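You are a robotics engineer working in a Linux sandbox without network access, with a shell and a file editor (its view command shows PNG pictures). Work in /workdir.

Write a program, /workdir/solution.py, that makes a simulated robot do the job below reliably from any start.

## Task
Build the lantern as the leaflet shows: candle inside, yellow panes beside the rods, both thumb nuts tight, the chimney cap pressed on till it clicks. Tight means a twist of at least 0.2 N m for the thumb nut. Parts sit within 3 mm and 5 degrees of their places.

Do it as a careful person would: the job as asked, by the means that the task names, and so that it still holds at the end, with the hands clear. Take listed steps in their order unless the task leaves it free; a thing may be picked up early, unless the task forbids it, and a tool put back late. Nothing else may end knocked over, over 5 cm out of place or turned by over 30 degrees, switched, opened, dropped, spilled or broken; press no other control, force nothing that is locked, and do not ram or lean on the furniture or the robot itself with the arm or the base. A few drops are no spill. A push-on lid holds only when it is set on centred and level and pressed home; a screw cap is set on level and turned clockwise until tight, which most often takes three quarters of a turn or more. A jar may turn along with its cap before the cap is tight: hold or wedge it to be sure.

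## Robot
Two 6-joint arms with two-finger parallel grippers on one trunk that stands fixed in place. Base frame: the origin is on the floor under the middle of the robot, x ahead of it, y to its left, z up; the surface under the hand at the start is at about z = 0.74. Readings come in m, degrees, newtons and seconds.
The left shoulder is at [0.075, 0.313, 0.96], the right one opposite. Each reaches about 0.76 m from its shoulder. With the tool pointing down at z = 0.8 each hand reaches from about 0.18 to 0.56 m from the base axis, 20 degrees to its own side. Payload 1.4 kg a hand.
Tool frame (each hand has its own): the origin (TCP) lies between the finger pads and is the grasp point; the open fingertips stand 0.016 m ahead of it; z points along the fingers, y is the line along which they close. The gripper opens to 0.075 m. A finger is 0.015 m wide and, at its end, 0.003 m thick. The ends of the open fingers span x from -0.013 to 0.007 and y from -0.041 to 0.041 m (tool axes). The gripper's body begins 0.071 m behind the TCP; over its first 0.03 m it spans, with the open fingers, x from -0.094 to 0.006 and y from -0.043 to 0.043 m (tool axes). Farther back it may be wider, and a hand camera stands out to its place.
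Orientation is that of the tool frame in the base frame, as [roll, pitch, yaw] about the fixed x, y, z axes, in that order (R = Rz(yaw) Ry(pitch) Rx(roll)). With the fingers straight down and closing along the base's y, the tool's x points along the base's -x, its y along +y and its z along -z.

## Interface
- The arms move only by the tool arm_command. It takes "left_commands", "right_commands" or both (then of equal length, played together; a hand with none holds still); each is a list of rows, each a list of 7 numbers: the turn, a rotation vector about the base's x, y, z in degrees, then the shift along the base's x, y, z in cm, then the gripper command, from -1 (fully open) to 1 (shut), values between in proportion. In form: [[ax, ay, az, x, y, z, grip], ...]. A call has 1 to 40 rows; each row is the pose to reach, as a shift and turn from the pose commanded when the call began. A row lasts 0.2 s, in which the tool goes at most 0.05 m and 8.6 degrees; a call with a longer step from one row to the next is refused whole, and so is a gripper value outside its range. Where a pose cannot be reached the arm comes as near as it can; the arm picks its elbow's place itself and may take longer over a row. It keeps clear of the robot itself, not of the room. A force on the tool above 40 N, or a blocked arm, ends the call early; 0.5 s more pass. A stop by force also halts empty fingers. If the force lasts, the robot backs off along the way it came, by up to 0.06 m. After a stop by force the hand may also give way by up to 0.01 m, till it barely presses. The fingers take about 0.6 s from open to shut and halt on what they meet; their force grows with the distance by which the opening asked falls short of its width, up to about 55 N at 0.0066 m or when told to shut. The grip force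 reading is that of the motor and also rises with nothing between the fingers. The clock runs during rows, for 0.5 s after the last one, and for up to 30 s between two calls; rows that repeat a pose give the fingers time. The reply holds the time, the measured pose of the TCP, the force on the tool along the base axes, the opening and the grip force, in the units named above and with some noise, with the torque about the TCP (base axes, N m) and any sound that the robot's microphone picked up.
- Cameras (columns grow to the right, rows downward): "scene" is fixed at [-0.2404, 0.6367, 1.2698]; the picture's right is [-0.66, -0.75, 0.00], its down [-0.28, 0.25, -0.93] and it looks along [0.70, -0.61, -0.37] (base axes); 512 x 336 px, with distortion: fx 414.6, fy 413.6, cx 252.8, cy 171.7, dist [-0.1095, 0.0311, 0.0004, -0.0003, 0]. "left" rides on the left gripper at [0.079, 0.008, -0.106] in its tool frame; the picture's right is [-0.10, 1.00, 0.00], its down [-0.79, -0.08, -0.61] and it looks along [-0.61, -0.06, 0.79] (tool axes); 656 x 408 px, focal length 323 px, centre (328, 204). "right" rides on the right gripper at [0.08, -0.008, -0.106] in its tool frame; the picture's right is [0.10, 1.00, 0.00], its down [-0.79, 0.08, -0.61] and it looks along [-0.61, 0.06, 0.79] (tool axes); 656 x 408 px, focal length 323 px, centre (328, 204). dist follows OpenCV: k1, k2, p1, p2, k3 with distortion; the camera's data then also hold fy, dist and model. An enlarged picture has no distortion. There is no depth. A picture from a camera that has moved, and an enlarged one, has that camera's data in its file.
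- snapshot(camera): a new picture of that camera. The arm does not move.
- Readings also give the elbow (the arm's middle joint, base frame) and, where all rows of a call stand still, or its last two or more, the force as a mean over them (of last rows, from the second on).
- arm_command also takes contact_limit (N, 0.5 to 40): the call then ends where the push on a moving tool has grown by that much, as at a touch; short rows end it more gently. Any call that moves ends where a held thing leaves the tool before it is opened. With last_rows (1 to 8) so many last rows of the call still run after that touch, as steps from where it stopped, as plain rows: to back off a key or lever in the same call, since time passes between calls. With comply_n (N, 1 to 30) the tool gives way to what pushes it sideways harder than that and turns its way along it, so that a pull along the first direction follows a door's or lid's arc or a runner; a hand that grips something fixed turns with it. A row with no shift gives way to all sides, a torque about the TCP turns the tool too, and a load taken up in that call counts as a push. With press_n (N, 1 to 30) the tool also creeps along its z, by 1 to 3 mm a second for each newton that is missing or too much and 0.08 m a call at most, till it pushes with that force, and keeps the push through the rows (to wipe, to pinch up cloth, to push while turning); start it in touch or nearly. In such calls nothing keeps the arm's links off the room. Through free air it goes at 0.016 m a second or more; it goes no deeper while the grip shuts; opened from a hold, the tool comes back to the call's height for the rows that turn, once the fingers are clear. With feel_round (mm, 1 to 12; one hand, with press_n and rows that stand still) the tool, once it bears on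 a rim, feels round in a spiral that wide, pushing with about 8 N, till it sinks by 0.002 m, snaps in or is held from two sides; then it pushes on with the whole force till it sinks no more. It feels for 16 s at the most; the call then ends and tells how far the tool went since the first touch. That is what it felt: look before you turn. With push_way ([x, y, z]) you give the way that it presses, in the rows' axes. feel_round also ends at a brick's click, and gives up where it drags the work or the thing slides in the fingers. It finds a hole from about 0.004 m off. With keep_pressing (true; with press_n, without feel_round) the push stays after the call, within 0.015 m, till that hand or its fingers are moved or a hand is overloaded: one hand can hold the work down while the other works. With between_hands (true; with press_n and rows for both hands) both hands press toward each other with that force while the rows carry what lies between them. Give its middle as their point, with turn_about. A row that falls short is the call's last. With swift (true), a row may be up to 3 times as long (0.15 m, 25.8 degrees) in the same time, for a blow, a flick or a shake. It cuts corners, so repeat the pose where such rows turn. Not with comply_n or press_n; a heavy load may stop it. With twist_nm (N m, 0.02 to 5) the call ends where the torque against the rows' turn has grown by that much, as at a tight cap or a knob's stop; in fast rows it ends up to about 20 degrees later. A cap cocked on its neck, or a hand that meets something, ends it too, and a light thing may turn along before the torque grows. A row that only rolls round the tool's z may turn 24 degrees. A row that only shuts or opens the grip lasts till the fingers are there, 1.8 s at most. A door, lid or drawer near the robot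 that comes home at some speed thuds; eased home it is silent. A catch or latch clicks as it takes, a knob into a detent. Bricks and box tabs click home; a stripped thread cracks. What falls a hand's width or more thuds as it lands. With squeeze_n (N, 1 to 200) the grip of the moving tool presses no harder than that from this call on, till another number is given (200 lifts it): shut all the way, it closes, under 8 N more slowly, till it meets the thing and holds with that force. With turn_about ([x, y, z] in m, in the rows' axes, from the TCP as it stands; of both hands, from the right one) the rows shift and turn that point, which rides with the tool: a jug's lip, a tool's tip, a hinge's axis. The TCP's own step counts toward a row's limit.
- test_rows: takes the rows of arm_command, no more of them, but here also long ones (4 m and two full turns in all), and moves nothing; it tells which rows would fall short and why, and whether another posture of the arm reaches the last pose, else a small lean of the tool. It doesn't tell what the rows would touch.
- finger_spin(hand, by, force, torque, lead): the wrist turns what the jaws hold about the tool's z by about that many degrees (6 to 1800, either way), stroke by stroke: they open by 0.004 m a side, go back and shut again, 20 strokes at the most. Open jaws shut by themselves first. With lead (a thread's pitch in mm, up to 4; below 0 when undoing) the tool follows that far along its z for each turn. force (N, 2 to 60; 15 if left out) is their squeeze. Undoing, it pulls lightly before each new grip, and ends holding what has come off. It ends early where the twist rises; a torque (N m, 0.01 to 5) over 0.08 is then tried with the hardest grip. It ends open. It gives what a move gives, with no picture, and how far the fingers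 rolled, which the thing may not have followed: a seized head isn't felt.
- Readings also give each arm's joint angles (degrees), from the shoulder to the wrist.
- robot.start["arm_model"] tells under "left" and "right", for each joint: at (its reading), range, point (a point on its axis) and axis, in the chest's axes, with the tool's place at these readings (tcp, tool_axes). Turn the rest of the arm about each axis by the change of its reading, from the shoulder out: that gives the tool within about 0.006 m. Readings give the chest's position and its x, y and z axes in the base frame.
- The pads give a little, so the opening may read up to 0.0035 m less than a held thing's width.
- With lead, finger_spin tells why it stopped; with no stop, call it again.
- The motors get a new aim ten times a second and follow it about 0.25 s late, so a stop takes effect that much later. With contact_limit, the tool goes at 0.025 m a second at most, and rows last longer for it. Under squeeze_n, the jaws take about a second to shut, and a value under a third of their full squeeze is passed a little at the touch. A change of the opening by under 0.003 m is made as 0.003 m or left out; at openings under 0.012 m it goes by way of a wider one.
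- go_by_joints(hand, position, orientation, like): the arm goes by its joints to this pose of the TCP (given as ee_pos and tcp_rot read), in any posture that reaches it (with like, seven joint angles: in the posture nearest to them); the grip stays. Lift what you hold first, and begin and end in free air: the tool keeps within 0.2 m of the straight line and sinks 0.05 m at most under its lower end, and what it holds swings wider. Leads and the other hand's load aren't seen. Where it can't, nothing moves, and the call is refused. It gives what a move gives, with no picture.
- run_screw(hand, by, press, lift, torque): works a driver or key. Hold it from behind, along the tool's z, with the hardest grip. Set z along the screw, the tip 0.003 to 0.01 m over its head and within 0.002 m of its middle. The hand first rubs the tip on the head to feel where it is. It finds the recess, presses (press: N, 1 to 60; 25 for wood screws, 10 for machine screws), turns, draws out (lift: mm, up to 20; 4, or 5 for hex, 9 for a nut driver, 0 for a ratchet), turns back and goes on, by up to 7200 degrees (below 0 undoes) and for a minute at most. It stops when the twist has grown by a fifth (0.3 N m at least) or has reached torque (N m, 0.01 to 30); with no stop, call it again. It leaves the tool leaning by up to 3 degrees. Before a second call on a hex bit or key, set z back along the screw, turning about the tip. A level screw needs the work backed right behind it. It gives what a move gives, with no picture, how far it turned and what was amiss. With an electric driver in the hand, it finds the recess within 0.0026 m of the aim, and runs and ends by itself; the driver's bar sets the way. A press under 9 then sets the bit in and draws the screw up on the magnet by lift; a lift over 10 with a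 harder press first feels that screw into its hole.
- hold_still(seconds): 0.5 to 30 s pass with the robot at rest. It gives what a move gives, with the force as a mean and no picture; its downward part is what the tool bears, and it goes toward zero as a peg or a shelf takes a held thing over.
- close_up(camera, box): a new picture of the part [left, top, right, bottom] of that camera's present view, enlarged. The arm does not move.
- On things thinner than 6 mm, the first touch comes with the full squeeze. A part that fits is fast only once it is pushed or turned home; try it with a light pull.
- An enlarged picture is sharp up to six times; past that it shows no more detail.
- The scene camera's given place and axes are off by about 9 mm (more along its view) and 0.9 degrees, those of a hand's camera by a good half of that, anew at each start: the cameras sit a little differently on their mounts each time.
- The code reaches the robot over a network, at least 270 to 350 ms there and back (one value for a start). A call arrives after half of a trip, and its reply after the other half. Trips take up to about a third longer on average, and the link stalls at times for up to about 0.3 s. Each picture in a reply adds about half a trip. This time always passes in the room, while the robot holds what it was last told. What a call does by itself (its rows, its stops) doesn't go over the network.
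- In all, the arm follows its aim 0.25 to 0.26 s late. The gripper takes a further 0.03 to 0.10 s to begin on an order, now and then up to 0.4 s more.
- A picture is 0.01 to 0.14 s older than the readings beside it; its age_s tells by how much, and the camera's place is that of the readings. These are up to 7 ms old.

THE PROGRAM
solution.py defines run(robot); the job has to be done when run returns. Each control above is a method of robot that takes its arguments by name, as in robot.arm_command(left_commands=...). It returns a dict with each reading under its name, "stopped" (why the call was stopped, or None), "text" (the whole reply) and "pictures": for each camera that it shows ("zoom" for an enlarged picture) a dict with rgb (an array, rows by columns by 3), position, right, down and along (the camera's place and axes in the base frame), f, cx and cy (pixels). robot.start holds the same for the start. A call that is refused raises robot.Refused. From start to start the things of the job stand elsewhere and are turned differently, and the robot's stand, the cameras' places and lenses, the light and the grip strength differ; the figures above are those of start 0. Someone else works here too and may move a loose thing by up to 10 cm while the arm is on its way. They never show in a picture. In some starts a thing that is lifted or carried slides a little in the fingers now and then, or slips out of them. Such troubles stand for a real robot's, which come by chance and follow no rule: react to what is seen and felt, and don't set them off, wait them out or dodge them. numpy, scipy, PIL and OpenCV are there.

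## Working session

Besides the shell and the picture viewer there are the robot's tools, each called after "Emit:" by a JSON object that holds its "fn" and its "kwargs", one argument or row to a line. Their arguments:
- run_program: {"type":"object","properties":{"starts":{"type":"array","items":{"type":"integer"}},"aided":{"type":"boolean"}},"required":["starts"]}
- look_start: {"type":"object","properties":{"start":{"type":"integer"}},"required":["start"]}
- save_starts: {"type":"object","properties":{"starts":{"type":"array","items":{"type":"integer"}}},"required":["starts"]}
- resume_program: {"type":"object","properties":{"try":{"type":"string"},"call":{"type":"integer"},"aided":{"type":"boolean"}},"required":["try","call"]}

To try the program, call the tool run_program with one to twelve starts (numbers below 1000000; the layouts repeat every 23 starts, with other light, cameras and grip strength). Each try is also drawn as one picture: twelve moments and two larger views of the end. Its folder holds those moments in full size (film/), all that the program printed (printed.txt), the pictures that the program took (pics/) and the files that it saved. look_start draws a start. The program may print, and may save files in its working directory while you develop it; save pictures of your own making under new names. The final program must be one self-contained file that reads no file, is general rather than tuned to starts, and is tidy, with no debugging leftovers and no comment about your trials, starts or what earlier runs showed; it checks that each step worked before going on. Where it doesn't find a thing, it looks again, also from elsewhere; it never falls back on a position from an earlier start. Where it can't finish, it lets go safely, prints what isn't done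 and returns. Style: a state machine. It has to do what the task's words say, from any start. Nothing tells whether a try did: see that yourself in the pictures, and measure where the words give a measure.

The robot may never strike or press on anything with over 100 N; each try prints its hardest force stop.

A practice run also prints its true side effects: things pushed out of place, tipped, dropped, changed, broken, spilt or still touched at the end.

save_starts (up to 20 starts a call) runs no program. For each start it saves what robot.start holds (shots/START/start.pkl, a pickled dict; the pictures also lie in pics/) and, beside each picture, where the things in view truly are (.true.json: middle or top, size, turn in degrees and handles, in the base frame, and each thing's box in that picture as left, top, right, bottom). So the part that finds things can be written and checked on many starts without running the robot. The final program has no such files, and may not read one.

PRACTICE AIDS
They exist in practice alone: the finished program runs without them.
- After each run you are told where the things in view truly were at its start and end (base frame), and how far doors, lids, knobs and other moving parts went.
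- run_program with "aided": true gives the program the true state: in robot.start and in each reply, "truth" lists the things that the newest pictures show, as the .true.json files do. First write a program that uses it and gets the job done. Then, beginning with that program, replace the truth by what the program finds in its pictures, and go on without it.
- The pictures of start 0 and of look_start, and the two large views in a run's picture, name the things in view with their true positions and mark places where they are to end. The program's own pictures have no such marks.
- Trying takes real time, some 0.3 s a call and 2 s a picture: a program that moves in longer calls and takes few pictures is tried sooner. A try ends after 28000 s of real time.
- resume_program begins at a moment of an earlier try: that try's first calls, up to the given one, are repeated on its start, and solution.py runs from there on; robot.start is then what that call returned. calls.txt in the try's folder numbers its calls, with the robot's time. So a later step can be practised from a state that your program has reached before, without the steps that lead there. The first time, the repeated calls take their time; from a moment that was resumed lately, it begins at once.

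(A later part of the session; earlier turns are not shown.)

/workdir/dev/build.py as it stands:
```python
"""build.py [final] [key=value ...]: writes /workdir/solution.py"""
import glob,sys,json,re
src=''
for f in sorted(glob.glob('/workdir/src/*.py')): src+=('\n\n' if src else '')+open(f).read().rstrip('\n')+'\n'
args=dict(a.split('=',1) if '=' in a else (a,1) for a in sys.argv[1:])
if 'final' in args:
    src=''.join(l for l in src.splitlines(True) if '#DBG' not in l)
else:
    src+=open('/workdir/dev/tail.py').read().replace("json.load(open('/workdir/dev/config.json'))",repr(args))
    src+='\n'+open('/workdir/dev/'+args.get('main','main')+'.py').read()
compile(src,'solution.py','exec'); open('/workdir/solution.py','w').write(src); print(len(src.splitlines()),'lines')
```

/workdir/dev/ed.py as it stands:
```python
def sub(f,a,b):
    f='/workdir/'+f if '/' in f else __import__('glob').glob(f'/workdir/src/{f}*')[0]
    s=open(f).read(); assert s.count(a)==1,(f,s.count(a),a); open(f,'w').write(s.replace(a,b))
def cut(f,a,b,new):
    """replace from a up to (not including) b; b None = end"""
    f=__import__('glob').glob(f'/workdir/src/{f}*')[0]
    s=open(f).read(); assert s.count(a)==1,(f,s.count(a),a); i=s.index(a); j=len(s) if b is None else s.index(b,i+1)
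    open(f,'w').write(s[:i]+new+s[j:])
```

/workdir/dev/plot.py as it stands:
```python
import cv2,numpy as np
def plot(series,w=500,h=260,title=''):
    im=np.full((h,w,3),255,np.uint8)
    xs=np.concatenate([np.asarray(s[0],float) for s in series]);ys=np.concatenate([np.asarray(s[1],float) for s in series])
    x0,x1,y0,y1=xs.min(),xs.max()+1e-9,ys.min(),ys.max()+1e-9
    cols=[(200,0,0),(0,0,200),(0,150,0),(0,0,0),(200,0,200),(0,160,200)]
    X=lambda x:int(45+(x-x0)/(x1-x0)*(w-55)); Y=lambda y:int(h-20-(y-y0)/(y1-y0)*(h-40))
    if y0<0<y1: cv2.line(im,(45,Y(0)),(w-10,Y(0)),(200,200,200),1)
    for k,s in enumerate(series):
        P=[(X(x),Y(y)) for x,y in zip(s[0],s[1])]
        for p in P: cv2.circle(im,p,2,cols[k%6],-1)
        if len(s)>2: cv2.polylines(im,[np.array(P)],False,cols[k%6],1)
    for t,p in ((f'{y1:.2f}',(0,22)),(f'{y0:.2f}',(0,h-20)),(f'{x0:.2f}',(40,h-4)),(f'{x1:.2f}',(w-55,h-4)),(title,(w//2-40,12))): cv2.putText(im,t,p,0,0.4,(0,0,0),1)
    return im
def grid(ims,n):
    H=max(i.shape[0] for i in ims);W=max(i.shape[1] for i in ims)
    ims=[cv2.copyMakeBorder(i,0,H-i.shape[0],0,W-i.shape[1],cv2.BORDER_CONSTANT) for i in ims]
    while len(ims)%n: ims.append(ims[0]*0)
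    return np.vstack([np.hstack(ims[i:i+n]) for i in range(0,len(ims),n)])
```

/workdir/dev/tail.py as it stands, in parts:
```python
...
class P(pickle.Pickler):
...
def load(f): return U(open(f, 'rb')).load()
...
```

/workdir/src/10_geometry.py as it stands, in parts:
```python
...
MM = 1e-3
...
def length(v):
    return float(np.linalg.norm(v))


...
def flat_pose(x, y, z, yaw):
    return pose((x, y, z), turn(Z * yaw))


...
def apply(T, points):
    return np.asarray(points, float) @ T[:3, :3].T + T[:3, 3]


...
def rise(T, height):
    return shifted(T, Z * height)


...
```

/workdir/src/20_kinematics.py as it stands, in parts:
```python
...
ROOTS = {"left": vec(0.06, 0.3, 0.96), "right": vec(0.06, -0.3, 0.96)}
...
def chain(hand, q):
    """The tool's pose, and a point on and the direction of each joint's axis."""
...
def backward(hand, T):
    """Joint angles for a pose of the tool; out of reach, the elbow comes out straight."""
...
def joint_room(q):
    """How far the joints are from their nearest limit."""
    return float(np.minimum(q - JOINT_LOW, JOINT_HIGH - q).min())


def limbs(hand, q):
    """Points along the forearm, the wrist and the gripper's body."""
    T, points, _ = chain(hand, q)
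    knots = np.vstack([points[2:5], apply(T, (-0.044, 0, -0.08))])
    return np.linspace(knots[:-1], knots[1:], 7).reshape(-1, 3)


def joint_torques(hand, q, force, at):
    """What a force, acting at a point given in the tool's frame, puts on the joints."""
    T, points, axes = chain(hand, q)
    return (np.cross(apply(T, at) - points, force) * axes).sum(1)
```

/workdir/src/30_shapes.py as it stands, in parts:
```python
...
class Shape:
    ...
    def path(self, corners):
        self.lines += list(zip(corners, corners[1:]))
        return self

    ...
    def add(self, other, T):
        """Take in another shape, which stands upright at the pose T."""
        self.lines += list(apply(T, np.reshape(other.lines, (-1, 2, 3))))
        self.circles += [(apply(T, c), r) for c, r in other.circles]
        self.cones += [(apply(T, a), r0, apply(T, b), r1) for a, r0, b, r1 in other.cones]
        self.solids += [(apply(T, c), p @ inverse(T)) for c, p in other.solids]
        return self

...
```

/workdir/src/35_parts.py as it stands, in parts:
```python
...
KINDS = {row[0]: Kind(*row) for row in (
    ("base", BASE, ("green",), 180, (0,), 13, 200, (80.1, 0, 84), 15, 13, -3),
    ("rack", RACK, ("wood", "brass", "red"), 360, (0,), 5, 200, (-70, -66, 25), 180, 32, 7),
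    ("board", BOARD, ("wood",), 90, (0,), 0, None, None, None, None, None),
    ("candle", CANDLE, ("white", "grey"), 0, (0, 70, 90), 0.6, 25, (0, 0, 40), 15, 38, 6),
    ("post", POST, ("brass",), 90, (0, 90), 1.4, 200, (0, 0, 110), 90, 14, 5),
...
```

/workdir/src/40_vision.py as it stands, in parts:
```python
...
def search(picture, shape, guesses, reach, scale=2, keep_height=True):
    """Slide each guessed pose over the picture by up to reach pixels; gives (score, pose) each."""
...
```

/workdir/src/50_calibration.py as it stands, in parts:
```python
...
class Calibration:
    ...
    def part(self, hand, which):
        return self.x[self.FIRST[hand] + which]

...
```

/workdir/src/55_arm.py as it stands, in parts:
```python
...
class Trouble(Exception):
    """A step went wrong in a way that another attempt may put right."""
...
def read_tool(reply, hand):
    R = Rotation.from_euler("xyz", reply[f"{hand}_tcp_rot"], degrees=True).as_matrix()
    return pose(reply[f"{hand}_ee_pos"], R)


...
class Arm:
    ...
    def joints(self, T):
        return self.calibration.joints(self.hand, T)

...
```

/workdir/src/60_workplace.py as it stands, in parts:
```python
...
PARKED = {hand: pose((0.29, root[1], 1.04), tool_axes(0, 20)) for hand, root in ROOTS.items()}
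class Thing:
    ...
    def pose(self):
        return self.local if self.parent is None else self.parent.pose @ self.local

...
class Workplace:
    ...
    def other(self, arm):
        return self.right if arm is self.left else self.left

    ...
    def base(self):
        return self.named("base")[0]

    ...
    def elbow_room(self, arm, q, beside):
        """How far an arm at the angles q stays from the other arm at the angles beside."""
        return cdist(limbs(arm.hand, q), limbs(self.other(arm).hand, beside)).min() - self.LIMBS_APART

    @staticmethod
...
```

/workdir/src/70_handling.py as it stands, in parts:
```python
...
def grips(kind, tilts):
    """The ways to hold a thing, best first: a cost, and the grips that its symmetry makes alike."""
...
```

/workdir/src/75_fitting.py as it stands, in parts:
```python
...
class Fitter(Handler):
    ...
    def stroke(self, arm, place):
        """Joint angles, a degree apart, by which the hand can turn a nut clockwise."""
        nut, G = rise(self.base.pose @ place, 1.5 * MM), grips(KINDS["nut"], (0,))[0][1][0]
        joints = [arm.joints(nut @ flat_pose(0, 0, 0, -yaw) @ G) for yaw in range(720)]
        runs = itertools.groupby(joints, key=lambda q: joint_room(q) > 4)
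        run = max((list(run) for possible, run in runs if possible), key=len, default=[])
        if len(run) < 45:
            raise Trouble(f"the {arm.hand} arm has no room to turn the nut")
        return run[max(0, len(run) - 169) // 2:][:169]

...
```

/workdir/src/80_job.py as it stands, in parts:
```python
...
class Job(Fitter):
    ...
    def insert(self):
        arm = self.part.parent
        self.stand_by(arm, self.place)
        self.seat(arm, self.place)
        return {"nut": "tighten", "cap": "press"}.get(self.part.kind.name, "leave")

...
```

```bash
cd /workdir/dev; cat > selfc.py <<'E'
from base import *
import re
rows=[]
for f in sorted(glob.glob('/workdir/runs/0[2-3]*/replies.txt')):
    for line in open(f):
        for hand in ROOTS:
            m=re.search(hand+r"_ee_pos: (\[.*?\]) \| "+hand+r"_tcp_rot: (\[.*?\])",line)
            if not m: continue
            T=pose(eval(m[1]),Rotation.from_euler('xyz',eval(m[2]),degrees=True).as_matrix())
            q=backward(hand,T); T,P,_=chain(hand,q)
            cam=apply(T,(0.08,0,-0.115)); up=np.linspace(P[1],P[2],27)
            d=np.linalg.norm(up-cam,axis=1); 
            rows.append((d.min(),d.argmin(),length(cam-ROOTS[hand]),(hand+" hand out of reach" in line and "robot's body" in line),f.split('/')[3],line.split()[0],hand,q.round(),cam.round(3)))
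rows.sort(key=lambda r:r[0])
seen=set()
n=0
for r in rows:
    k=(r[4],r[6],tuple(np.round(r[7]/4)))
    if k in seen and not r[3]: continue
    seen.add(k); n+=1
    if n<28 or r[3]: print(round(r[0],3),r[1],round(r[2],3),*r[3:])
print(np.percentile([r[0] for r in rows],[0.1,1,5,10,25,50]))
E
python3 selfc.py
```

```text
0.063 6 0.101 False 024_start2 #377 left [ 22. -13. 129.  79. -61. -33.] [0.125 0.313 1.036]
0.063 6 0.101 False 024_start2 #360 left [ 21. -13. 129.  79. -61. -33.] [0.125 0.313 1.036]
0.066 8 0.117 True 037_start182 #347 left [ 20. -12. 129.  78. -60. -21.] [0.126 0.301 1.057]
0.066 8 0.117 True 037_start182 #348 left [ 20. -12. 129.  78. -60. -21.] [0.126 0.301 1.057]
0.066 8 0.117 True 037_start182 #346 left [ 20. -12. 129.  78. -60. -21.] [0.126 0.301 1.057]
0.066 8 0.117 True 037_start182 #345 left [ 20. -12. 129.  78. -60. -21.] [0.126 0.3   1.057]
0.066 8 0.117 True 037_start182 #349 left [ 20. -12. 129.  78. -60. -21.] [0.126 0.301 1.057]
0.067 2 0.088 False 027_start0 #245 left [ -0. -11. 138.  51. -14.  -2.] [0.142 0.292 0.992]
0.068 2 0.089 True 027_start0 #238 left [ -0. -11. 138.  51. -14.  -2.] [0.142 0.292 0.993]
0.069 7 0.114 False 034_start159 #396 left [ 22. -12. 129.  76. -65. -24.] [0.132 0.302 1.048]
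0.071 7 0.113 False 027_start2 #202 left [ 16. -18. 129.  73. -56. -19.] [0.125 0.298 1.052]
0.072 7 0.113 False 027_start2 #195 left [ 16. -18. 129.  73. -56. -18.] [0.125 0.298 1.053]
0.074 2 0.094 False 029_start7 #105 right [-12. -17. 136.  52.  21.   8.] [ 0.143 -0.316  1.001]
0.08 6 0.115 False 027_start0 #219 left [-24. -13. 129.  64.  -0.   4.] [0.133 0.258 1.039]
0.08 2 0.102 False 027_start0 #247 left [-26.  -8. 135.  52.  -0.  -8.] [0.152 0.275 0.996]
0.086 8 0.131 False 033_start122 #372 left [ 22.  -1. 123.  75. -43. -23.] [0.156 0.339 1.041]
0.087 8 0.13 False 030_start3 #261 left [-27. -19. 124.  79. -24. -29.] [0.136 0.3   1.065]
0.091 0 0.109 False 024_start2 #189 right [  0. -15. 137.  62.  43.  52.] [ 0.163 -0.335  0.963]
0.091 5 0.12 False 037_start161 #271 right [ -3. -13. 130.  59.  55.   9.] [ 0.153 -0.274  1.031]
0.091 11 0.154 False 034_start141 #325 left [ 14. -13. 121.  76. -39.  -3.] [0.144 0.293 1.089]
0.092 11 0.151 False 037_start164 #336 left [ 15. -12. 122.  74. -39.  -2.] [0.147 0.293 1.083]
0.092 0 0.111 False 024_start2 #155 right [  0. -15. 137.  61.  43.  52.] [ 0.165 -0.336  0.962]
0.092 0 0.111 False 033_start136 #107 left [-22. -18. 141.  35. -39.  -2.] [0.148 0.233 0.974]
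0.093 13 0.17 False 034_start159 #281 right [  1. -14. 119.  82.  47.   4.] [ 0.131 -0.266  1.111]
0.094 3 0.117 False 027_start0 #229 right [ 20.  -9. 132.  52.  20.  -2.] [ 0.151 -0.244  1.008]
0.102 0 0.121 False 034_start151 #122 right [  5. -19. 138.  36.  16.  -5.] [ 0.174 -0.265  0.982]
0.102 5 0.132 False 030_start3 #281 left [ 24.   1. 127.  58.  -1.   8.] [0.179 0.333 1.009]
0.144 13 0.212 True 026_start2 #185 left [-99.  -5. 102.  72.  20.   1.] [0.053 0.149 1.109]
[0.0664 0.1068 0.1308 0.1336 0.1389 0.1967]
```

```bash
cd /workdir; cat > /tmp/e.py <<'E'
import sys; sys.path.insert(0,'/workdir/dev')
from ed import *
sub('20','''def joint_torques(hand''','''def fold_room(hand, q):
    """How far the hand's camera stays from its own upper arm."""
    T, points, _ = chain(hand, q)
    return cdist([apply(T, (0.08, 0, -0.115))], np.linspace(*points[1:3], 14)).min() - 0.07


def joint_torques(hand''')
sub('60','''        """How far an arm at the angles q stays from the other arm at the angles beside."""
        return cdist(limbs(arm.hand, q), limbs(self.other(arm).hand, beside)).min() - self.LIMBS_APART
''','''        """How far an arm at the angles q stays from itself, and from the other arm at the angles beside."""
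        apart = cdist(limbs(arm.hand, q), limbs(self.other(arm).hand, beside)).min() - self.LIMBS_APART
        return min(apart, fold_room(arm.hand, q))
''')
E
python3 /tmp/e.py; python3 dev/build.py setbacks=7; cd dev; python3 -c "
from base import *
for h in ROOTS: print(fold_room(h,backward(h,PARKED[h])), backward(h,PARKED[h]))
for k in range(23):
    s=pickle.load(open(f'/workdir/shots/{k}/start.pkl','rb'))
    print(k,[round(fold_room(h,backward(h,read_tool(s,h))),3) for h in ROOTS],end='; ')
"
```

```text
2476 lines
0.06677741093554465 [  0.     -16.2553 104.5376  71.7176  -0.       0.    ]
0.06677741093554465 [  0.     -16.2553 104.5376  71.7176  -0.       0.    ]
```

Emit:
{"fn": "run_program", "kwargs": {
  "starts": [185,186,188,190],
  "aided": true
}}

```text
start 185: the program ran to its end; ended at 1615 s after 616 calls; force stops 0; side effects: none; picture: runs/038_start185/film.png
truly, at the start (base frame, m): lantern base middle [0.475, 0.079, 0.813], turned -76.0 degrees; grooved post middle [0.577, 0.245, 0.812], turned -98.0 degrees; grooved post middle [0.532, 0.252, 0.812], turned -98.0 degrees; grooved post middle [0.486, 0.258, 0.812], turned -98.0 degrees; grooved post middle [0.44, 0.265, 0.812], turned -98.0 degrees; red glass pane middle [0.591, 0.35, 0.802], turned -98.0 degrees; red glass pane middle [0.545, 0.357, 0.802], turned -98.0 degrees; yellow glass pane middle [0.503, 0.363, 0.802], turned -98.0 degrees; yellow glass pane middle [0.457, 0.369, 0.802], turned -98.0 degrees; pillar candle middle [0.4, -0.108, 0.77], turned -123.0 degrees; lantern roof middle [0.632, -0.312, 0.781], turned -157.0 degrees; thumb nut middle [0.503, -0.175, 0.757], turned 30.0 degrees; chimney cap middle [0.446, -0.319, 0.758], turned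 8.0 degrees; striped cloth middle [0.477, -0.515, 0.761], its own corners [[0.583, -0.501, 0.753], [0.55, -0.593, 0.741], [0.472, -0.566, 0.788], [0.414, -0.419, 0.741]], 25% lying open; teal t-shirt middle [0.503, 0.589, 0.772], its own corners (two of the hem, then the upper outer ends) [[0.424, 0.585, 0.741], [0.496, 0.593, 0.741], [0.552, 0.491, 0.741], [0.448, 0.666, 0.741]], the middle of its top edge [0.587, 0.567, 0.745], 20% lying open; pane stand middle [0.518, 0.32, 0.757], turned -98.0 degrees
truly, at the end (base frame, m): lantern base middle [0.278, -0.014, 0.813], turned -81.0 degrees; grooved post middle [0.22, 0.028, 0.808], turned -171.0 degrees; grooved post middle [0.319, 0.043, 0.808], turned -171.0 degrees; grooved post middle [0.235, -0.071, 0.808], turned -172.0 degrees; grooved post middle [0.335, -0.056, 0.808], turned -171.0 degrees; red glass pane middle [0.228, -0.021, 0.816], turned 99.0 degrees; red glass pane middle [0.327, -0.007, 0.816], turned 99.0 degrees; yellow glass pane middle [0.27, 0.035, 0.816], turned -171.0 degrees; yellow glass pane middle [0.285, -0.063, 0.816], turned -171.0 degrees; pillar candle middle [0.277, -0.014, 0.794], turned -114.0 degrees; lantern roof middle [0.277, -0.013, 0.901], turned -81.0 degrees; thumb nut middle [0.29, -0.093, 0.882], turned 17.0 degrees; thumb nut middle [0.265, 0.065, 0.882], turned -173.0 degrees; chimney cap middle [0.277, -0.013, 0.936], turned 64.0 degrees; pane stand middle [0.523, 0.317, 0.757], turned -98.0 degrees; striped cloth middle [0.477, -0.515, 0.761], its own corners [[0.583, -0.501, 0.753], [0.55, -0.593, 0.741], [0.472, -0.566, 0.788], [0.414, -0.419, 0.741]], 25% lying open

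start 186: the program ran to its end; ended at 1581 s after 618 calls; force stops 0; side effects: none; picture: runs/038_start186/film.png
truly, at the start (base frame, m): lantern base middle [0.494, 0.018, 0.813], turned -111.0 degrees; grooved post middle [0.603, 0.204, 0.812], turned -81.0 degrees; grooved post middle [0.557, 0.197, 0.812], turned -81.0 degrees; grooved post middle [0.512, 0.189, 0.812], turned -81.0 degrees; grooved post middle [0.466, 0.182, 0.812], turned -81.0 degrees; red glass pane middle [0.584, 0.308, 0.802], turned -81.0 degrees; red glass pane middle [0.539, 0.301, 0.802], turned -81.0 degrees; yellow glass pane middle [0.497, 0.294, 0.802], turned -81.0 degrees; yellow glass pane middle [0.451, 0.287, 0.802], turned -81.0 degrees; pillar candle middle [0.415, -0.225, 0.77], turned 141.0 degrees; lantern roof middle [0.646, -0.326, 0.781], turned 176.0 degrees; thumb nut middle [0.501, -0.243, 0.757], turned 38.0 degrees; chimney cap middle [0.494, -0.414, 0.752], turned 11.0 degrees; square parts board middle [0.56, -0.26, 0.745], turned -90.0 degrees; teal t-shirt middle [0.503, 0.539, 0.772], its own corners (two of the hem, then the upper outer ends) [[0.424, 0.535, 0.741], [0.496, 0.543, 0.741], [0.552, 0.441, 0.741], [0.448, 0.616, 0.741]], the middle of its top edge [0.587, 0.517, 0.745], 20% lying open; pane stand middle [0.524, 0.258, 0.757], turned -81.0 degrees
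truly, at the end (base frame, m): lantern base middle [0.279, -0.016, 0.813], turned -102.0 degrees; grooved post middle [0.241, 0.044, 0.808], turned -103.0 degrees; grooved post middle [0.219, -0.054, 0.808], turned 168.0 degrees; grooved post middle [0.338, 0.022, 0.808], turned -102.0 degrees; grooved post middle [0.317, -0.075, 0.808], turned -102.0 degrees; red glass pane middle [0.23, -0.005, 0.816], turned -102.0 degrees; red glass pane middle [0.327, -0.026, 0.816], turned -103.0 degrees; yellow glass pane middle [0.29, 0.033, 0.816], turned -12.0 degrees; yellow glass pane middle [0.268, -0.065, 0.816], turned -12.0 degrees; pillar candle middle [0.278, -0.016, 0.794], turned 145.0 degrees; lantern roof middle [0.278, -0.015, 0.901], turned -102.0 degrees; thumb nut middle [0.262, -0.094, 0.882], turned 63.0 degrees; thumb nut middle [0.296, 0.062, 0.882], turned -151.0 degrees; chimney cap middle [0.278, -0.015, 0.936], turned 73.0 degrees; pane stand middle [0.528, 0.26, 0.757], turned -80.0 degrees; square parts board middle [0.56, -0.26, 0.745], turned -90.0 degrees

start 188: the program ran to its end; ended at 1680 s after 646 calls; force stops 0; side effects: none; picture: runs/038_start188/film.png
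truly, at the start (base frame, m): lantern base middle [0.464, 0.115, 0.813], turned -102.0 degrees; grooved post middle [0.599, 0.283, 0.812], turned -93.0 degrees; grooved post middle [0.553, 0.285, 0.812], turned -93.0 degrees; grooved post middle [0.507, 0.288, 0.812], turned -93.0 degrees; grooved post middle [0.461, 0.29, 0.812], turned -93.0 degrees; red glass pane middle [0.602, 0.389, 0.802], turned -93.0 degrees; red glass pane middle [0.556, 0.391, 0.802], turned -93.0 degrees; yellow glass pane middle [0.514, 0.393, 0.802], turned -93.0 degrees; yellow glass pane middle [0.468, 0.396, 0.802], turned -93.0 degrees; pillar candle middle [0.401, -0.082, 0.77], turned 16.0 degrees; lantern roof middle [0.626, -0.247, 0.781], turned -57.0 degrees; thumb nut middle [0.459, -0.099, 0.757], turned -152.0 degrees; thumb nut middle [0.485, -0.187, 0.757], turned 90.0 degrees; chimney cap middle [0.471, -0.319, 0.752], turned 43.0 degrees; square parts board middle [0.56, -0.16, 0.745], turned -90.0 degrees; teal t-shirt middle [0.503, 0.639, 0.772], its own corners (two of the hem, then the upper outer ends) [[0.424, 0.635, 0.741], [0.496, 0.643, 0.741], [0.552, 0.541, 0.741], [0.448, 0.716, 0.741]], the middle of its top edge [0.587, 0.616, 0.745], 20% lying open
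truly, at the end (base frame, m): lantern base middle [0.285, -0.011, 0.813], turned -103.0 degrees; grooved post middle [0.247, 0.05, 0.808], turned -103.0 degrees; grooved post middle [0.224, -0.048, 0.808], turned 167.0 degrees; grooved post middle [0.345, 0.027, 0.808], turned -103.0 degrees; grooved post middle [0.322, -0.071, 0.808], turned -103.0 degrees; red glass pane middle [0.236, 0.001, 0.816], turned 77.0 degrees; red glass pane middle [0.333, -0.022, 0.816], turned 77.0 degrees; yellow glass pane middle [0.296, 0.038, 0.816], turned 167.0 degrees; yellow glass pane middle [0.273, -0.059, 0.816], turned 167.0 degrees; pillar candle middle [0.284, -0.011, 0.794], turned -16.0 degrees; lantern roof middle [0.286, -0.011, 0.901], turned -103.0 degrees; thumb nut middle [0.303, 0.067, 0.882], turned 83.0 degrees; thumb nut middle [0.266, -0.088, 0.882], turned 64.0 degrees; chimney cap middle [0.286, -0.011, 0.936], turned 90.0 degrees; striped cloth middle [0.477, -0.465, 0.761], its own corners [[0.583, -0.451, 0.753], [0.55, -0.543, 0.741], [0.472, -0.516, 0.788], [0.414, -0.369, 0.741]], 25% lying open; pane stand middle [0.535, 0.351, 0.757], turned -92.0 degrees

start 190: the program ran to its end; ended at 1613 s after 630 calls; force stops 0; side effects: none; picture: runs/038_start190/film.png
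truly, at the start (base frame, m): lantern base middle [0.489, -0.001, 0.813], turned -61.0 degrees; grooved post middle [0.608, 0.204, 0.812], turned -88.0 degrees; grooved post middle [0.562, 0.202, 0.812], turned -88.0 degrees; grooved post middle [0.516, 0.201, 0.812], turned -88.0 degrees; grooved post middle [0.47, 0.199, 0.812], turned -88.0 degrees; red glass pane middle [0.602, 0.31, 0.802], turned -88.0 degrees; red glass pane middle [0.556, 0.308, 0.802], turned -88.0 degrees; yellow glass pane middle [0.513, 0.307, 0.802], turned -88.0 degrees; yellow glass pane middle [0.467, 0.305, 0.802], turned -88.0 degrees; pillar candle middle [0.394, -0.208, 0.77], turned 93.0 degrees; lantern roof middle [0.653, -0.309, 0.781], turned 152.0 degrees; thumb nut middle [0.388, -0.264, 0.747], turned 54.0 degrees; thumb nut middle [0.485, -0.287, 0.757], turned 90.0 degrees; chimney cap middle [0.464, -0.413, 0.752], turned -77.0 degrees; teal t-shirt middle [0.503, 0.539, 0.772], its own corners (two of the hem, then the upper outer ends) [[0.424, 0.535, 0.741], [0.496, 0.543, 0.741], [0.552, 0.441, 0.741], [0.448, 0.616, 0.741]], the middle of its top edge [0.587, 0.517, 0.745], 20% lying open; square parts board middle [0.56, -0.26, 0.745], turned -90.0 degrees
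truly, at the end (base frame, m): lantern base middle [0.279, -0.015, 0.813], turned -82.0 degrees; grooved post middle [0.223, 0.028, 0.808], turned -172.0 degrees; grooved post middle [0.322, 0.042, 0.808], turned -172.0 degrees; grooved post middle [0.237, -0.072, 0.808], turned -172.0 degrees; grooved post middle [0.336, -0.058, 0.808], turned -172.0 degrees; red glass pane middle [0.23, -0.022, 0.816], turned 98.0 degrees; red glass pane middle [0.329, -0.008, 0.816], turned 98.0 degrees; yellow glass pane middle [0.272, 0.035, 0.816], turned -172.0 degrees; yellow glass pane middle [0.286, -0.065, 0.816], turned -172.0 degrees; pillar candle middle [0.279, -0.015, 0.794], turned 118.0 degrees; lantern roof middle [0.28, -0.014, 0.901], turned -82.0 degrees; thumb nut middle [0.268, 0.064, 0.882], turned -172.0 degrees; thumb nut middle [0.291, -0.094, 0.882], turned 107.0 degrees; chimney cap middle [0.28, -0.014, 0.936], turned -26.0 degrees; pane stand middle [0.539, 0.267, 0.757], turned -88.0 degrees; square parts board middle [0.56, -0.26, 0.745], turned -90.0 degrees
```

```bash
cd /workdir; grep 'TROUBLE\|circled' runs/038_start*/trace.txt | cut -c1-220; for d in runs/038_start*; do echo $d; grep 'step\|press ' $d/trace.txt | awk '($3=="step" && $5>0.3) || /snap/' | cut -c1-120; done
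```

```text
runs/038_start185/trace.txt:343 t927 circled [ 2.4253 -1.0536  5.8518]
runs/038_start186/trace.txt:353 t896 circled [ 2.9117 -0.7249  6.0231]
runs/038_start188/trace.txt:355 t931 circled [ 2.7532 -1.691  11.5661]
runs/038_start188/trace.txt:356 t934 circled [ 3.287  -2.3556  8.0793]
runs/038_start188/trace.txt:362 t944 TROUBLE tighten right hand out of reach, approached as far as the arm can
runs/038_start190/trace.txt:369 t958 circled [ 1.8629 -2.4521  6.2491]
runs/038_start185
432 t1125 step 28 0.54 0.0244 [[273.1  65.  894.6] yaw -71.8 lean 179.2] [0.26, 0.36, -0.27, 0.54, -0.49, 3.05] []
437 t1133 step 3 0.38 0.0246 [[272.5  65.9 895.1] yaw -40.3 lean 179.9] [-0.02, -0.12, 0.27, -0.16, 0.06, 1.86] []
555 t1435 step 28 0.56 0.023 [[297.7 -90.8 894.8] yaw -90.4 lean 179.6] [0.43, -0.22, 0.37, -0.53, 0.19, 3.03] []
560 t1444 step 3 0.48 0.0238 [[297.7 -93.6 895.1] yaw -57.3 lean 179.9] [0.08, -0.51, 0.76, -0.25, -0.14, 3.48] []
600 t1556 press 18 [-1.1379  2.2349 -6.5728]  snap [0.3, -0.1, 17.6] 26.8
runs/038_start186
441 t1092 step 7 0.33 0.0245 [[301.3  62.9 895.2] yaw -51.7 lean 179.5] [0.2, -0.32, 0.67, -0.23, -0.45, 2.84] []
446 t1100 step 3 0.4 0.023 [[299.5  64.  894.1] yaw -40.0 lean 179.4] [0.15, 0.23, -0.07, 0.39, 0.23, 2.56] []
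553 t1382 step 7 0.56 0.0245 [[268.5 -93.2 894.9] yaw -62.5 lean 180.0] [0.32, -0.18, 0.34, -0.14, -0.01, 2.87] []
558 t1392 step 3 0.47 0.0231 [[268.2 -93.8 894.7] yaw -50.6 lean 179.8] [0.25, -0.21, 0.44, -0.09, -0.08, 2.87] []
602 t1524 press 24 [ -3.9905   0.375  -11.4929]  snap [-1.9, -1.8, 22.8] 27.7
runs/038_start188
471 t1220 step 28 0.43 0.0243 [[300.9  61.1 894.9] yaw -176.5 lean 179.6] [0.34, -0.27, 0.59, -0.26, -0.37, 2.77] []
476 t1228 step 3 0.45 0.0247 [[302.5  61.8 896.4] yaw -144.1 lean 179.8] [0.31, -0.35, 0.29, -0.02, -0.12, 2.2] []
582 t1498 step 28 0.66 0.023 [[264.8 -93.2 895.6] yaw -90.6 lean 179.8] [0.54, -0.21, 0.23, -0.19, -0.05, 3.4] []
587 t1507 step 3 0.5 0.0239 [[264.3 -95.1 895.2] yaw -57.3 lean 179.6] [0.34, -0.41, 0.66, -0.06, -0.32, 3.86] []
630 t1629 press 24 [ 1.5452 -2.5046 -7.8364]  snap [1.4, 0.0, 23.8] 27.6
runs/038_start190
451 t1145 step 28 0.51 0.0244 [[273.   65.3 895.2] yaw -72.6 lean 179.6] [0.35, -0.34, 0.71, -0.05, -0.19, 3.68] []
459 t1159 step 30 0.35 0.0232 [[270.7  69.3 894.3] yaw -66.7 lean 179.8] [0.69, -0.26, 0.66, -0.65, 0.08, 3.22] []
570 t1439 step 28 0.42 0.0229 [[296.1 -91.5 895.3] yaw -91.6 lean 179.9] [0.44, -0.18, 0.26, -0.13, 0.08, 2.61] []
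575 t1449 step 3 0.47 0.0238 [[296.3 -93.2 895.7] yaw -58.4 lean 179.5] [0.2, -0.18, 0.24, 0.39, -0.17, 3.05] []
614 t1561 press 15 [ 0.4225 -1.1696 -6.1727]  snap [-1.5, -0.6, 13.7] 26.8
```

View /workdir/runs/038_start190/film.png

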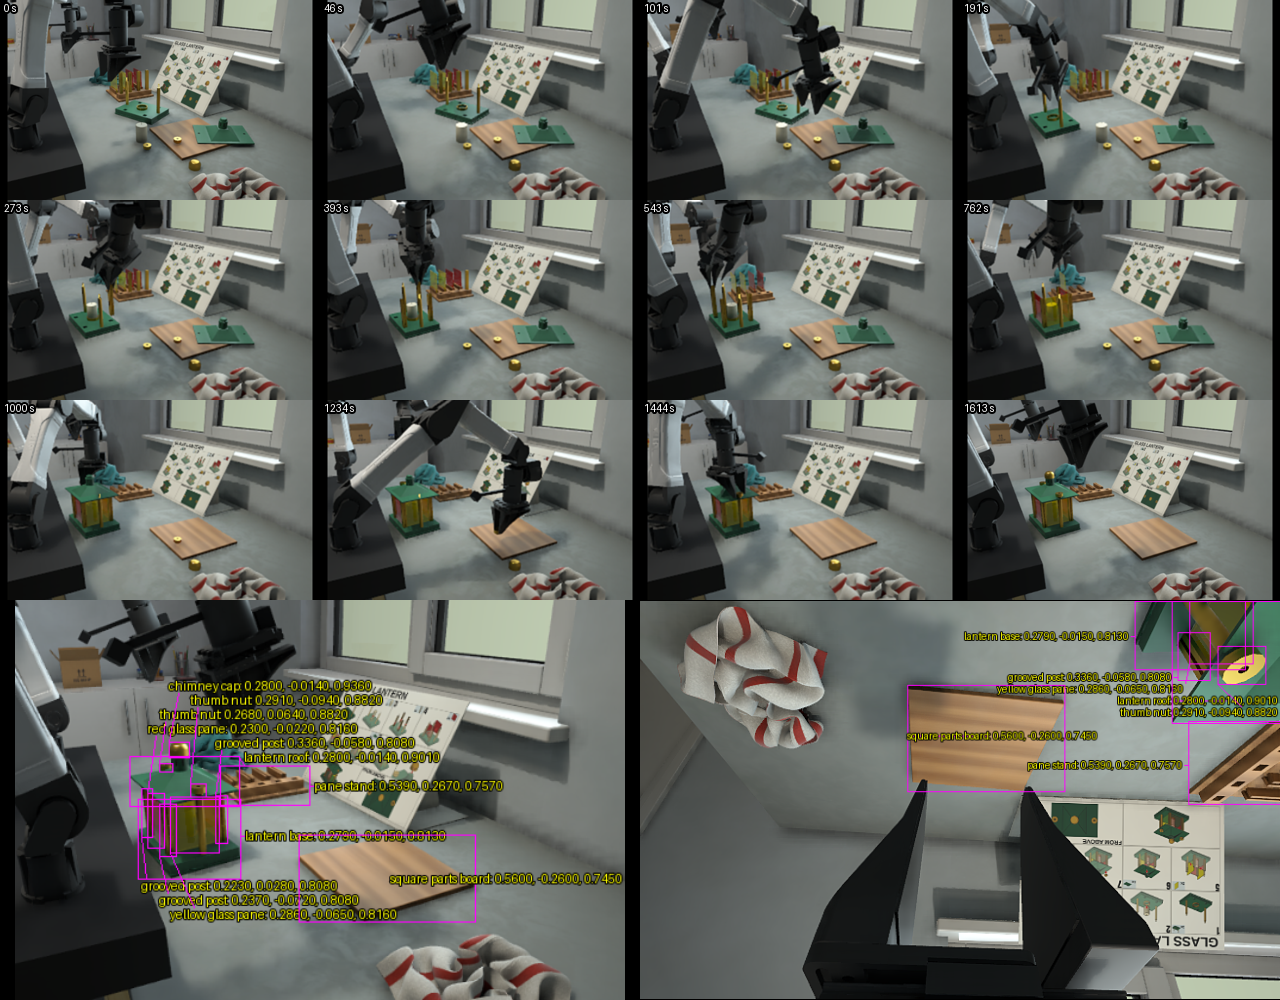

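```bash
cd /workdir; grep -n -B14 -A22 'TROUBLE' runs/038_start188/trace.txt | cut -c1-200; grep "out of reach" runs/038_start188/replies.txt | cut -c1-900
```

```text
289-345 t900 at grasp [ 0.08 -0.52 -0.1  -0.16 -0.01 -0.05]
290-347 t903 shut 0.0243 [ 0.21 -0.46  0.44  0.13 -0.02  0.05]
291-348 t905/1276/176 ===== insert 
292-351 t920 anchor share 0.93 n 624 [[284.  -15.2 739.4] yaw 76.4 lean 0.0] [ 1.56 -0.86 -0.61 -0.02  0.01  0.06] 
293-352 t920 anchor share 0.91 n 595 [[282.5 -16.4 739.6] yaw 76.5 lean 0.2] [-0.03  0.38 -0.44 -0.13  0.13  0.15] 
294-352 t920 observe nut share 0.99 n 74 [[301.4  61.1 899.5] yaw -118.4 lean 0.6] [-0.44  0.27  0.87  0.11 -0.1  -0.  ] vs truth [ 1.7 -1.5  0.1] tilt 1 
295-353 t925 poised [-0.4657 -0.3294 -1.9348]
296-355 t931 circled [ 2.7532 -1.691  11.5661]
297-356 t934 circled [ 3.287  -2.3556  8.0793]
298-357 t936 lowered [ 1.6154 -2.1234  6.1008] [-0.38, -0.2, -0.6, 0.89, 0.07, 0.14]
299-358 t936 anchor share 0.93 n 535 [[283.2 -16.3 739.8] yaw 76.4 lean 0.1] [ 0.1  -0.36 -0.17  0.02  0.11 -0.03] 
300-359 t936 anchor share 0.92 n 573 [[282.5 -15.4 739.8] yaw 76.5 lean 0.1] [ 0.85  0.6  -0.19 -0.13  0.07  0.17] 
301-359 t936 observe nut share 0.98 n 65 [[302.3  60.3 880.1] yaw -118.8 lean 0.3] [-0.3  -0.79  0.09 -0.07  0.11  0.  ] vs truth [ 1.6 -1.6 -0.3] tilt 0 
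302-359 t936/1340/184 ===== tighten 
303:362 t944 TROUBLE tighten right hand out of reach, approached as far as the arm can
304-362 t944/1352/185 ===== recover 
305-365 t949/1357/185 ===== find 
306-365 t949/1357/185 ===== review 
307-368 t962 anchor share 0.90 n 912 [[281.8 -16.5 739.6] yaw 76.1 lean 0.2] [-0.59  0.93 -0.42 -0.2  -0.03 -0.3 ] 
308-370 t968 anchor share 0.74 n 724 [[282.6 -18.8 739.6] yaw 76.4 lean 0.7] [-2.01 -1.21 -0.44 -0.35  0.58  0.21] 
309-371 t968 anchor share 0.88 n 322 [[281.9 -16.7 740.3] yaw 76.3 lean 0.1] [-0.16  0.02  0.25  0.1   0.1   0.11] 
310-372 t968 anchor share 0.97 n 175 [[282.  -15.7 739.4] yaw 76.5 lean 0.2] [ 0.85  0.15 -0.64  0.2  -0.11  0.28] 
311-372 t968 observe roof share 0.97 n 1172 [[283.  -16.4 870.3] yaw 75.9 lean 0.1] [ 0.68  0.96  0.01  0.09  0.01 -0.34] vs truth [ 0.9 -0.9  0.6] tilt 0 
312-372 t968/1396/195 ===== find 
313-376 t983 seen_at nut share 0.95 n 301 [[302.8  61.1 879.3] yaw 76.4 lean 0.4] [ 0.12 -1.77  5.25  0.27 -0.27  0.01] 0.9002
314-376 t983/1405/197 ===== choose 
315-376 t983/1406/198 ===== fetch nut
316-378 t990 refresh nut share 0.91 n 138 [[303.   61.5 879.1] yaw 76.4 lean 0.3] [ 0.52 -0.03 -0.11 -0.02  0.16  0.01]
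317-379 t995 at grasp [-0.1   0.07 -0.03 -0.   -0.06 -0.04]
318-381 t998 shut 0.0234 [ 0.24  0.18 -0.22 -0.11  0.03 -0.04]
319-382 t1000/1424/198 ===== insert 
320-384 t1011 anchor share 0.96 n 431 [[283.6 -17.  738.8] yaw 76.3 lean 0.1] [-0.15 -1.54 -1.18  0.08  0.06 -0.06] 
321-385 t1011 anchor share 0.82 n 711 [[283.4 -15.7 740.1] yaw 76.5 lean 0.1] [ 0.99 -0.82  0.09  0.07  0.03  0.13] 
322-385 t1011 observe nut share 1.00 n 56 [[301.6  61.4 880. ] yaw 76.4 lean 0.4] [-0.78  0.87  1.21 -0.05 -0.04  0.  ] vs truth [ 1.1 -0.3 -0.5] tilt 0 
323-385 t1011/1473/214 ===== tighten 
324-391 t1037 stroke 0.09 0.0236
325-396 t1050 stroke 0.13 0.0247
#362 arm_command {'right_commands': 21, 'swift': True} t: 943.6 | left_ee_pos: [0.2928, 0.3086, 1.0371] | left_tcp_rot: [176.2, 19.2, 176.7] | left_force: [-0.5, 1.0, -1.2] | left_moment: [-0.03, -0.05, -0.05] | left_opening: 0.0439 | left_gripper_force: 0.0 | left_joint angles: [0.4, -15.2, 0.0, 104.4, 71.5, 92.9, -2.7] | right_ee_pos: [0.3084, 0.0512, 0.8987] | right_tcp_rot: [178.5, -4.4, -130.9] | right_force: [-2.2, -3.5, -1.4] | right_moment: [0.03, 0.0, 0.02] | right_opening: 0.0471 | right_gripper_force: 0.0 | right_joint angles: [53.6, 57.0, 0.0, 39.7, 87.6, 88.2, 4.5] | right hand out of reach, approached as far as the arm can: row 6 (row 6: joint 4 at its end (1 is at the shoulder); short by 0.002 m and 18.0 degrees)
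```

```bash
cd /workdir/dev; cat > /tmp/x.py <<'E'
from base import *
job=load('/workdir/runs/038_start188/ck/359.pkl')
arm=job.part.parent
print(arm.hand, arm.q)
s=job.stroke(arm,job.place)
print(len(s), s[0], s[-1])
nut, G = rise(job.base.pose @ job.place, 1.5 * MM), grips(KINDS["nut"], (0,))[0][1][0]
for yaw in range(0,360,15):
    q=arm.joints(nut @ flat_pose(0, 0, 0, -yaw) @ G); print(yaw,q.round(1),round(joint_room(q),1))
E
PYTHONPATH=. python3 /tmp/x.py
```

```text
Traceback (most recent call last):
  File "/tmp/x.py", line 1, in <module>
    from base import *
  File "/workdir/dev/base.py", line 2, in <module>
    for _f in sorted(glob.glob('/workdir/src/*.py')): exec(compile(open(_f).read(),_f,'exec'))
                                                      ~~~~^^^^^^^^^^^^^^^^^^^^^^^^^^^^^^^^^^^^
  File "/workdir/src/00_head.py", line 9, in <module>
    import cv2
ModuleNotFoundError: No module named 'cv2'
```

```bash
cd /workdir/dev; echo $PYTHONPATH; cp /tmp/x.py x_.py; python3 x_.py
```

```text
right [  48.6612   38.4806   72.1963   73.9124    1.9458 -107.8495]
68 [ 59.4973  37.6415  73.9325  72.7604   1.7132 112.5016] [58.4639 51.4894 49.8908 82.9505  1.7126 46.5355]
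0 [  53.6   32.    83.2   69.2    1.7 -172.5] -55.5
15 [ 55.2  32.   83.2  69.3   1.7 170.8] -53.8
30 [ 56.7  32.7  82.   69.7   1.7 154.3] -37.3
45 [ 58.   34.1  79.7  70.6   1.7 138. ] -21.0
60 [ 59.1  36.2  76.4  71.8   1.7 121.9] -4.9
75 [ 59.7  38.7  72.2  73.5   1.7 106.3] 10.7
90 [60.  41.6 67.2 75.5  1.7 91. ] 11.5
105 [59.8 44.8 61.8 77.7  1.7 76.2] 9.3
120 [59.3 48.1 56.  80.2  1.7 61.7] 6.8
135 [58.5 51.3 50.3 82.8  1.7 47.5] 4.2
150 [57.5 54.2 44.9 85.2  1.7 33.5] 1.8
165 [56.3 56.5 40.6 87.2  1.7 19.7] -0.2
180 [55.  57.8 38.2 88.4  1.7  6. ] -1.4
195 [53.7 57.8 38.2 88.3  1.7 -7.7] -1.3
210 [ 52.4  56.5  40.8  87.1   1.7 -21.4] -0.1
225 [ 51.2  54.2  45.1  85.1   1.7 -35.2] 1.9
240 [ 50.2  51.3  50.5  82.7   1.7 -49.2] 4.3
255 [ 49.4  48.1  56.2  80.1   1.7 -63.4] 6.9
270 [ 48.9  44.9  62.   77.6   1.7 -77.9] 9.4
285 [ 48.8  41.7  67.4  75.3   1.7 -92.7] 11.7
300 [  49.    38.8   72.3   73.4    1.7 -108. ] 9.0
315 [  49.7   36.2   76.5   71.7    1.7 -123.6] -6.6
330 [  50.7   34.2   79.8   70.5    1.7 -139.7] -22.7
345 [  52.    32.7   82.1   69.7    1.7 -156. ] -39.0
```

```bash
cd /workdir; cat > /tmp/e.py <<'E'
import sys; sys.path.insert(0,'/workdir/dev')
from ed import *
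sub('75','''        runs = itertools.groupby(joints, key=lambda q: joint_room(q) > 4)
        run = max((list(run) for possible, run in runs if possible), key=len, default=[])
        if len(run) < 45:
            raise Trouble(f"the {arm.hand} arm has no room to turn the nut")
''','''        runs = [list(run) for possible, run in itertools.groupby(joints, lambda q: joint_room(q) > 4) if possible]
        runs = sorted((run for run in runs if len(run) >= 45), key=len, reverse=True)
        if not runs:
            raise Trouble(f"the {arm.hand} arm has no room to turn the nut")
        run = min(runs, key=lambda run: min(abs(q[5] - arm.q[5]) for q in run) // 5)
''')
E
python3 /tmp/e.py; cd dev; python3 x_.py | head -2; cd ..; python3 dev/build.py setbacks=7
```

```text
right [  48.6612   38.4806   72.1963   73.9124    1.9458 -107.8495]
66 [ 50.2285  51.4947  50.1127  82.8403   1.6913 -48.2175] [  49.1619   38.0759   73.5338   72.8842    1.6665 -112.1196]
2477 lines
```

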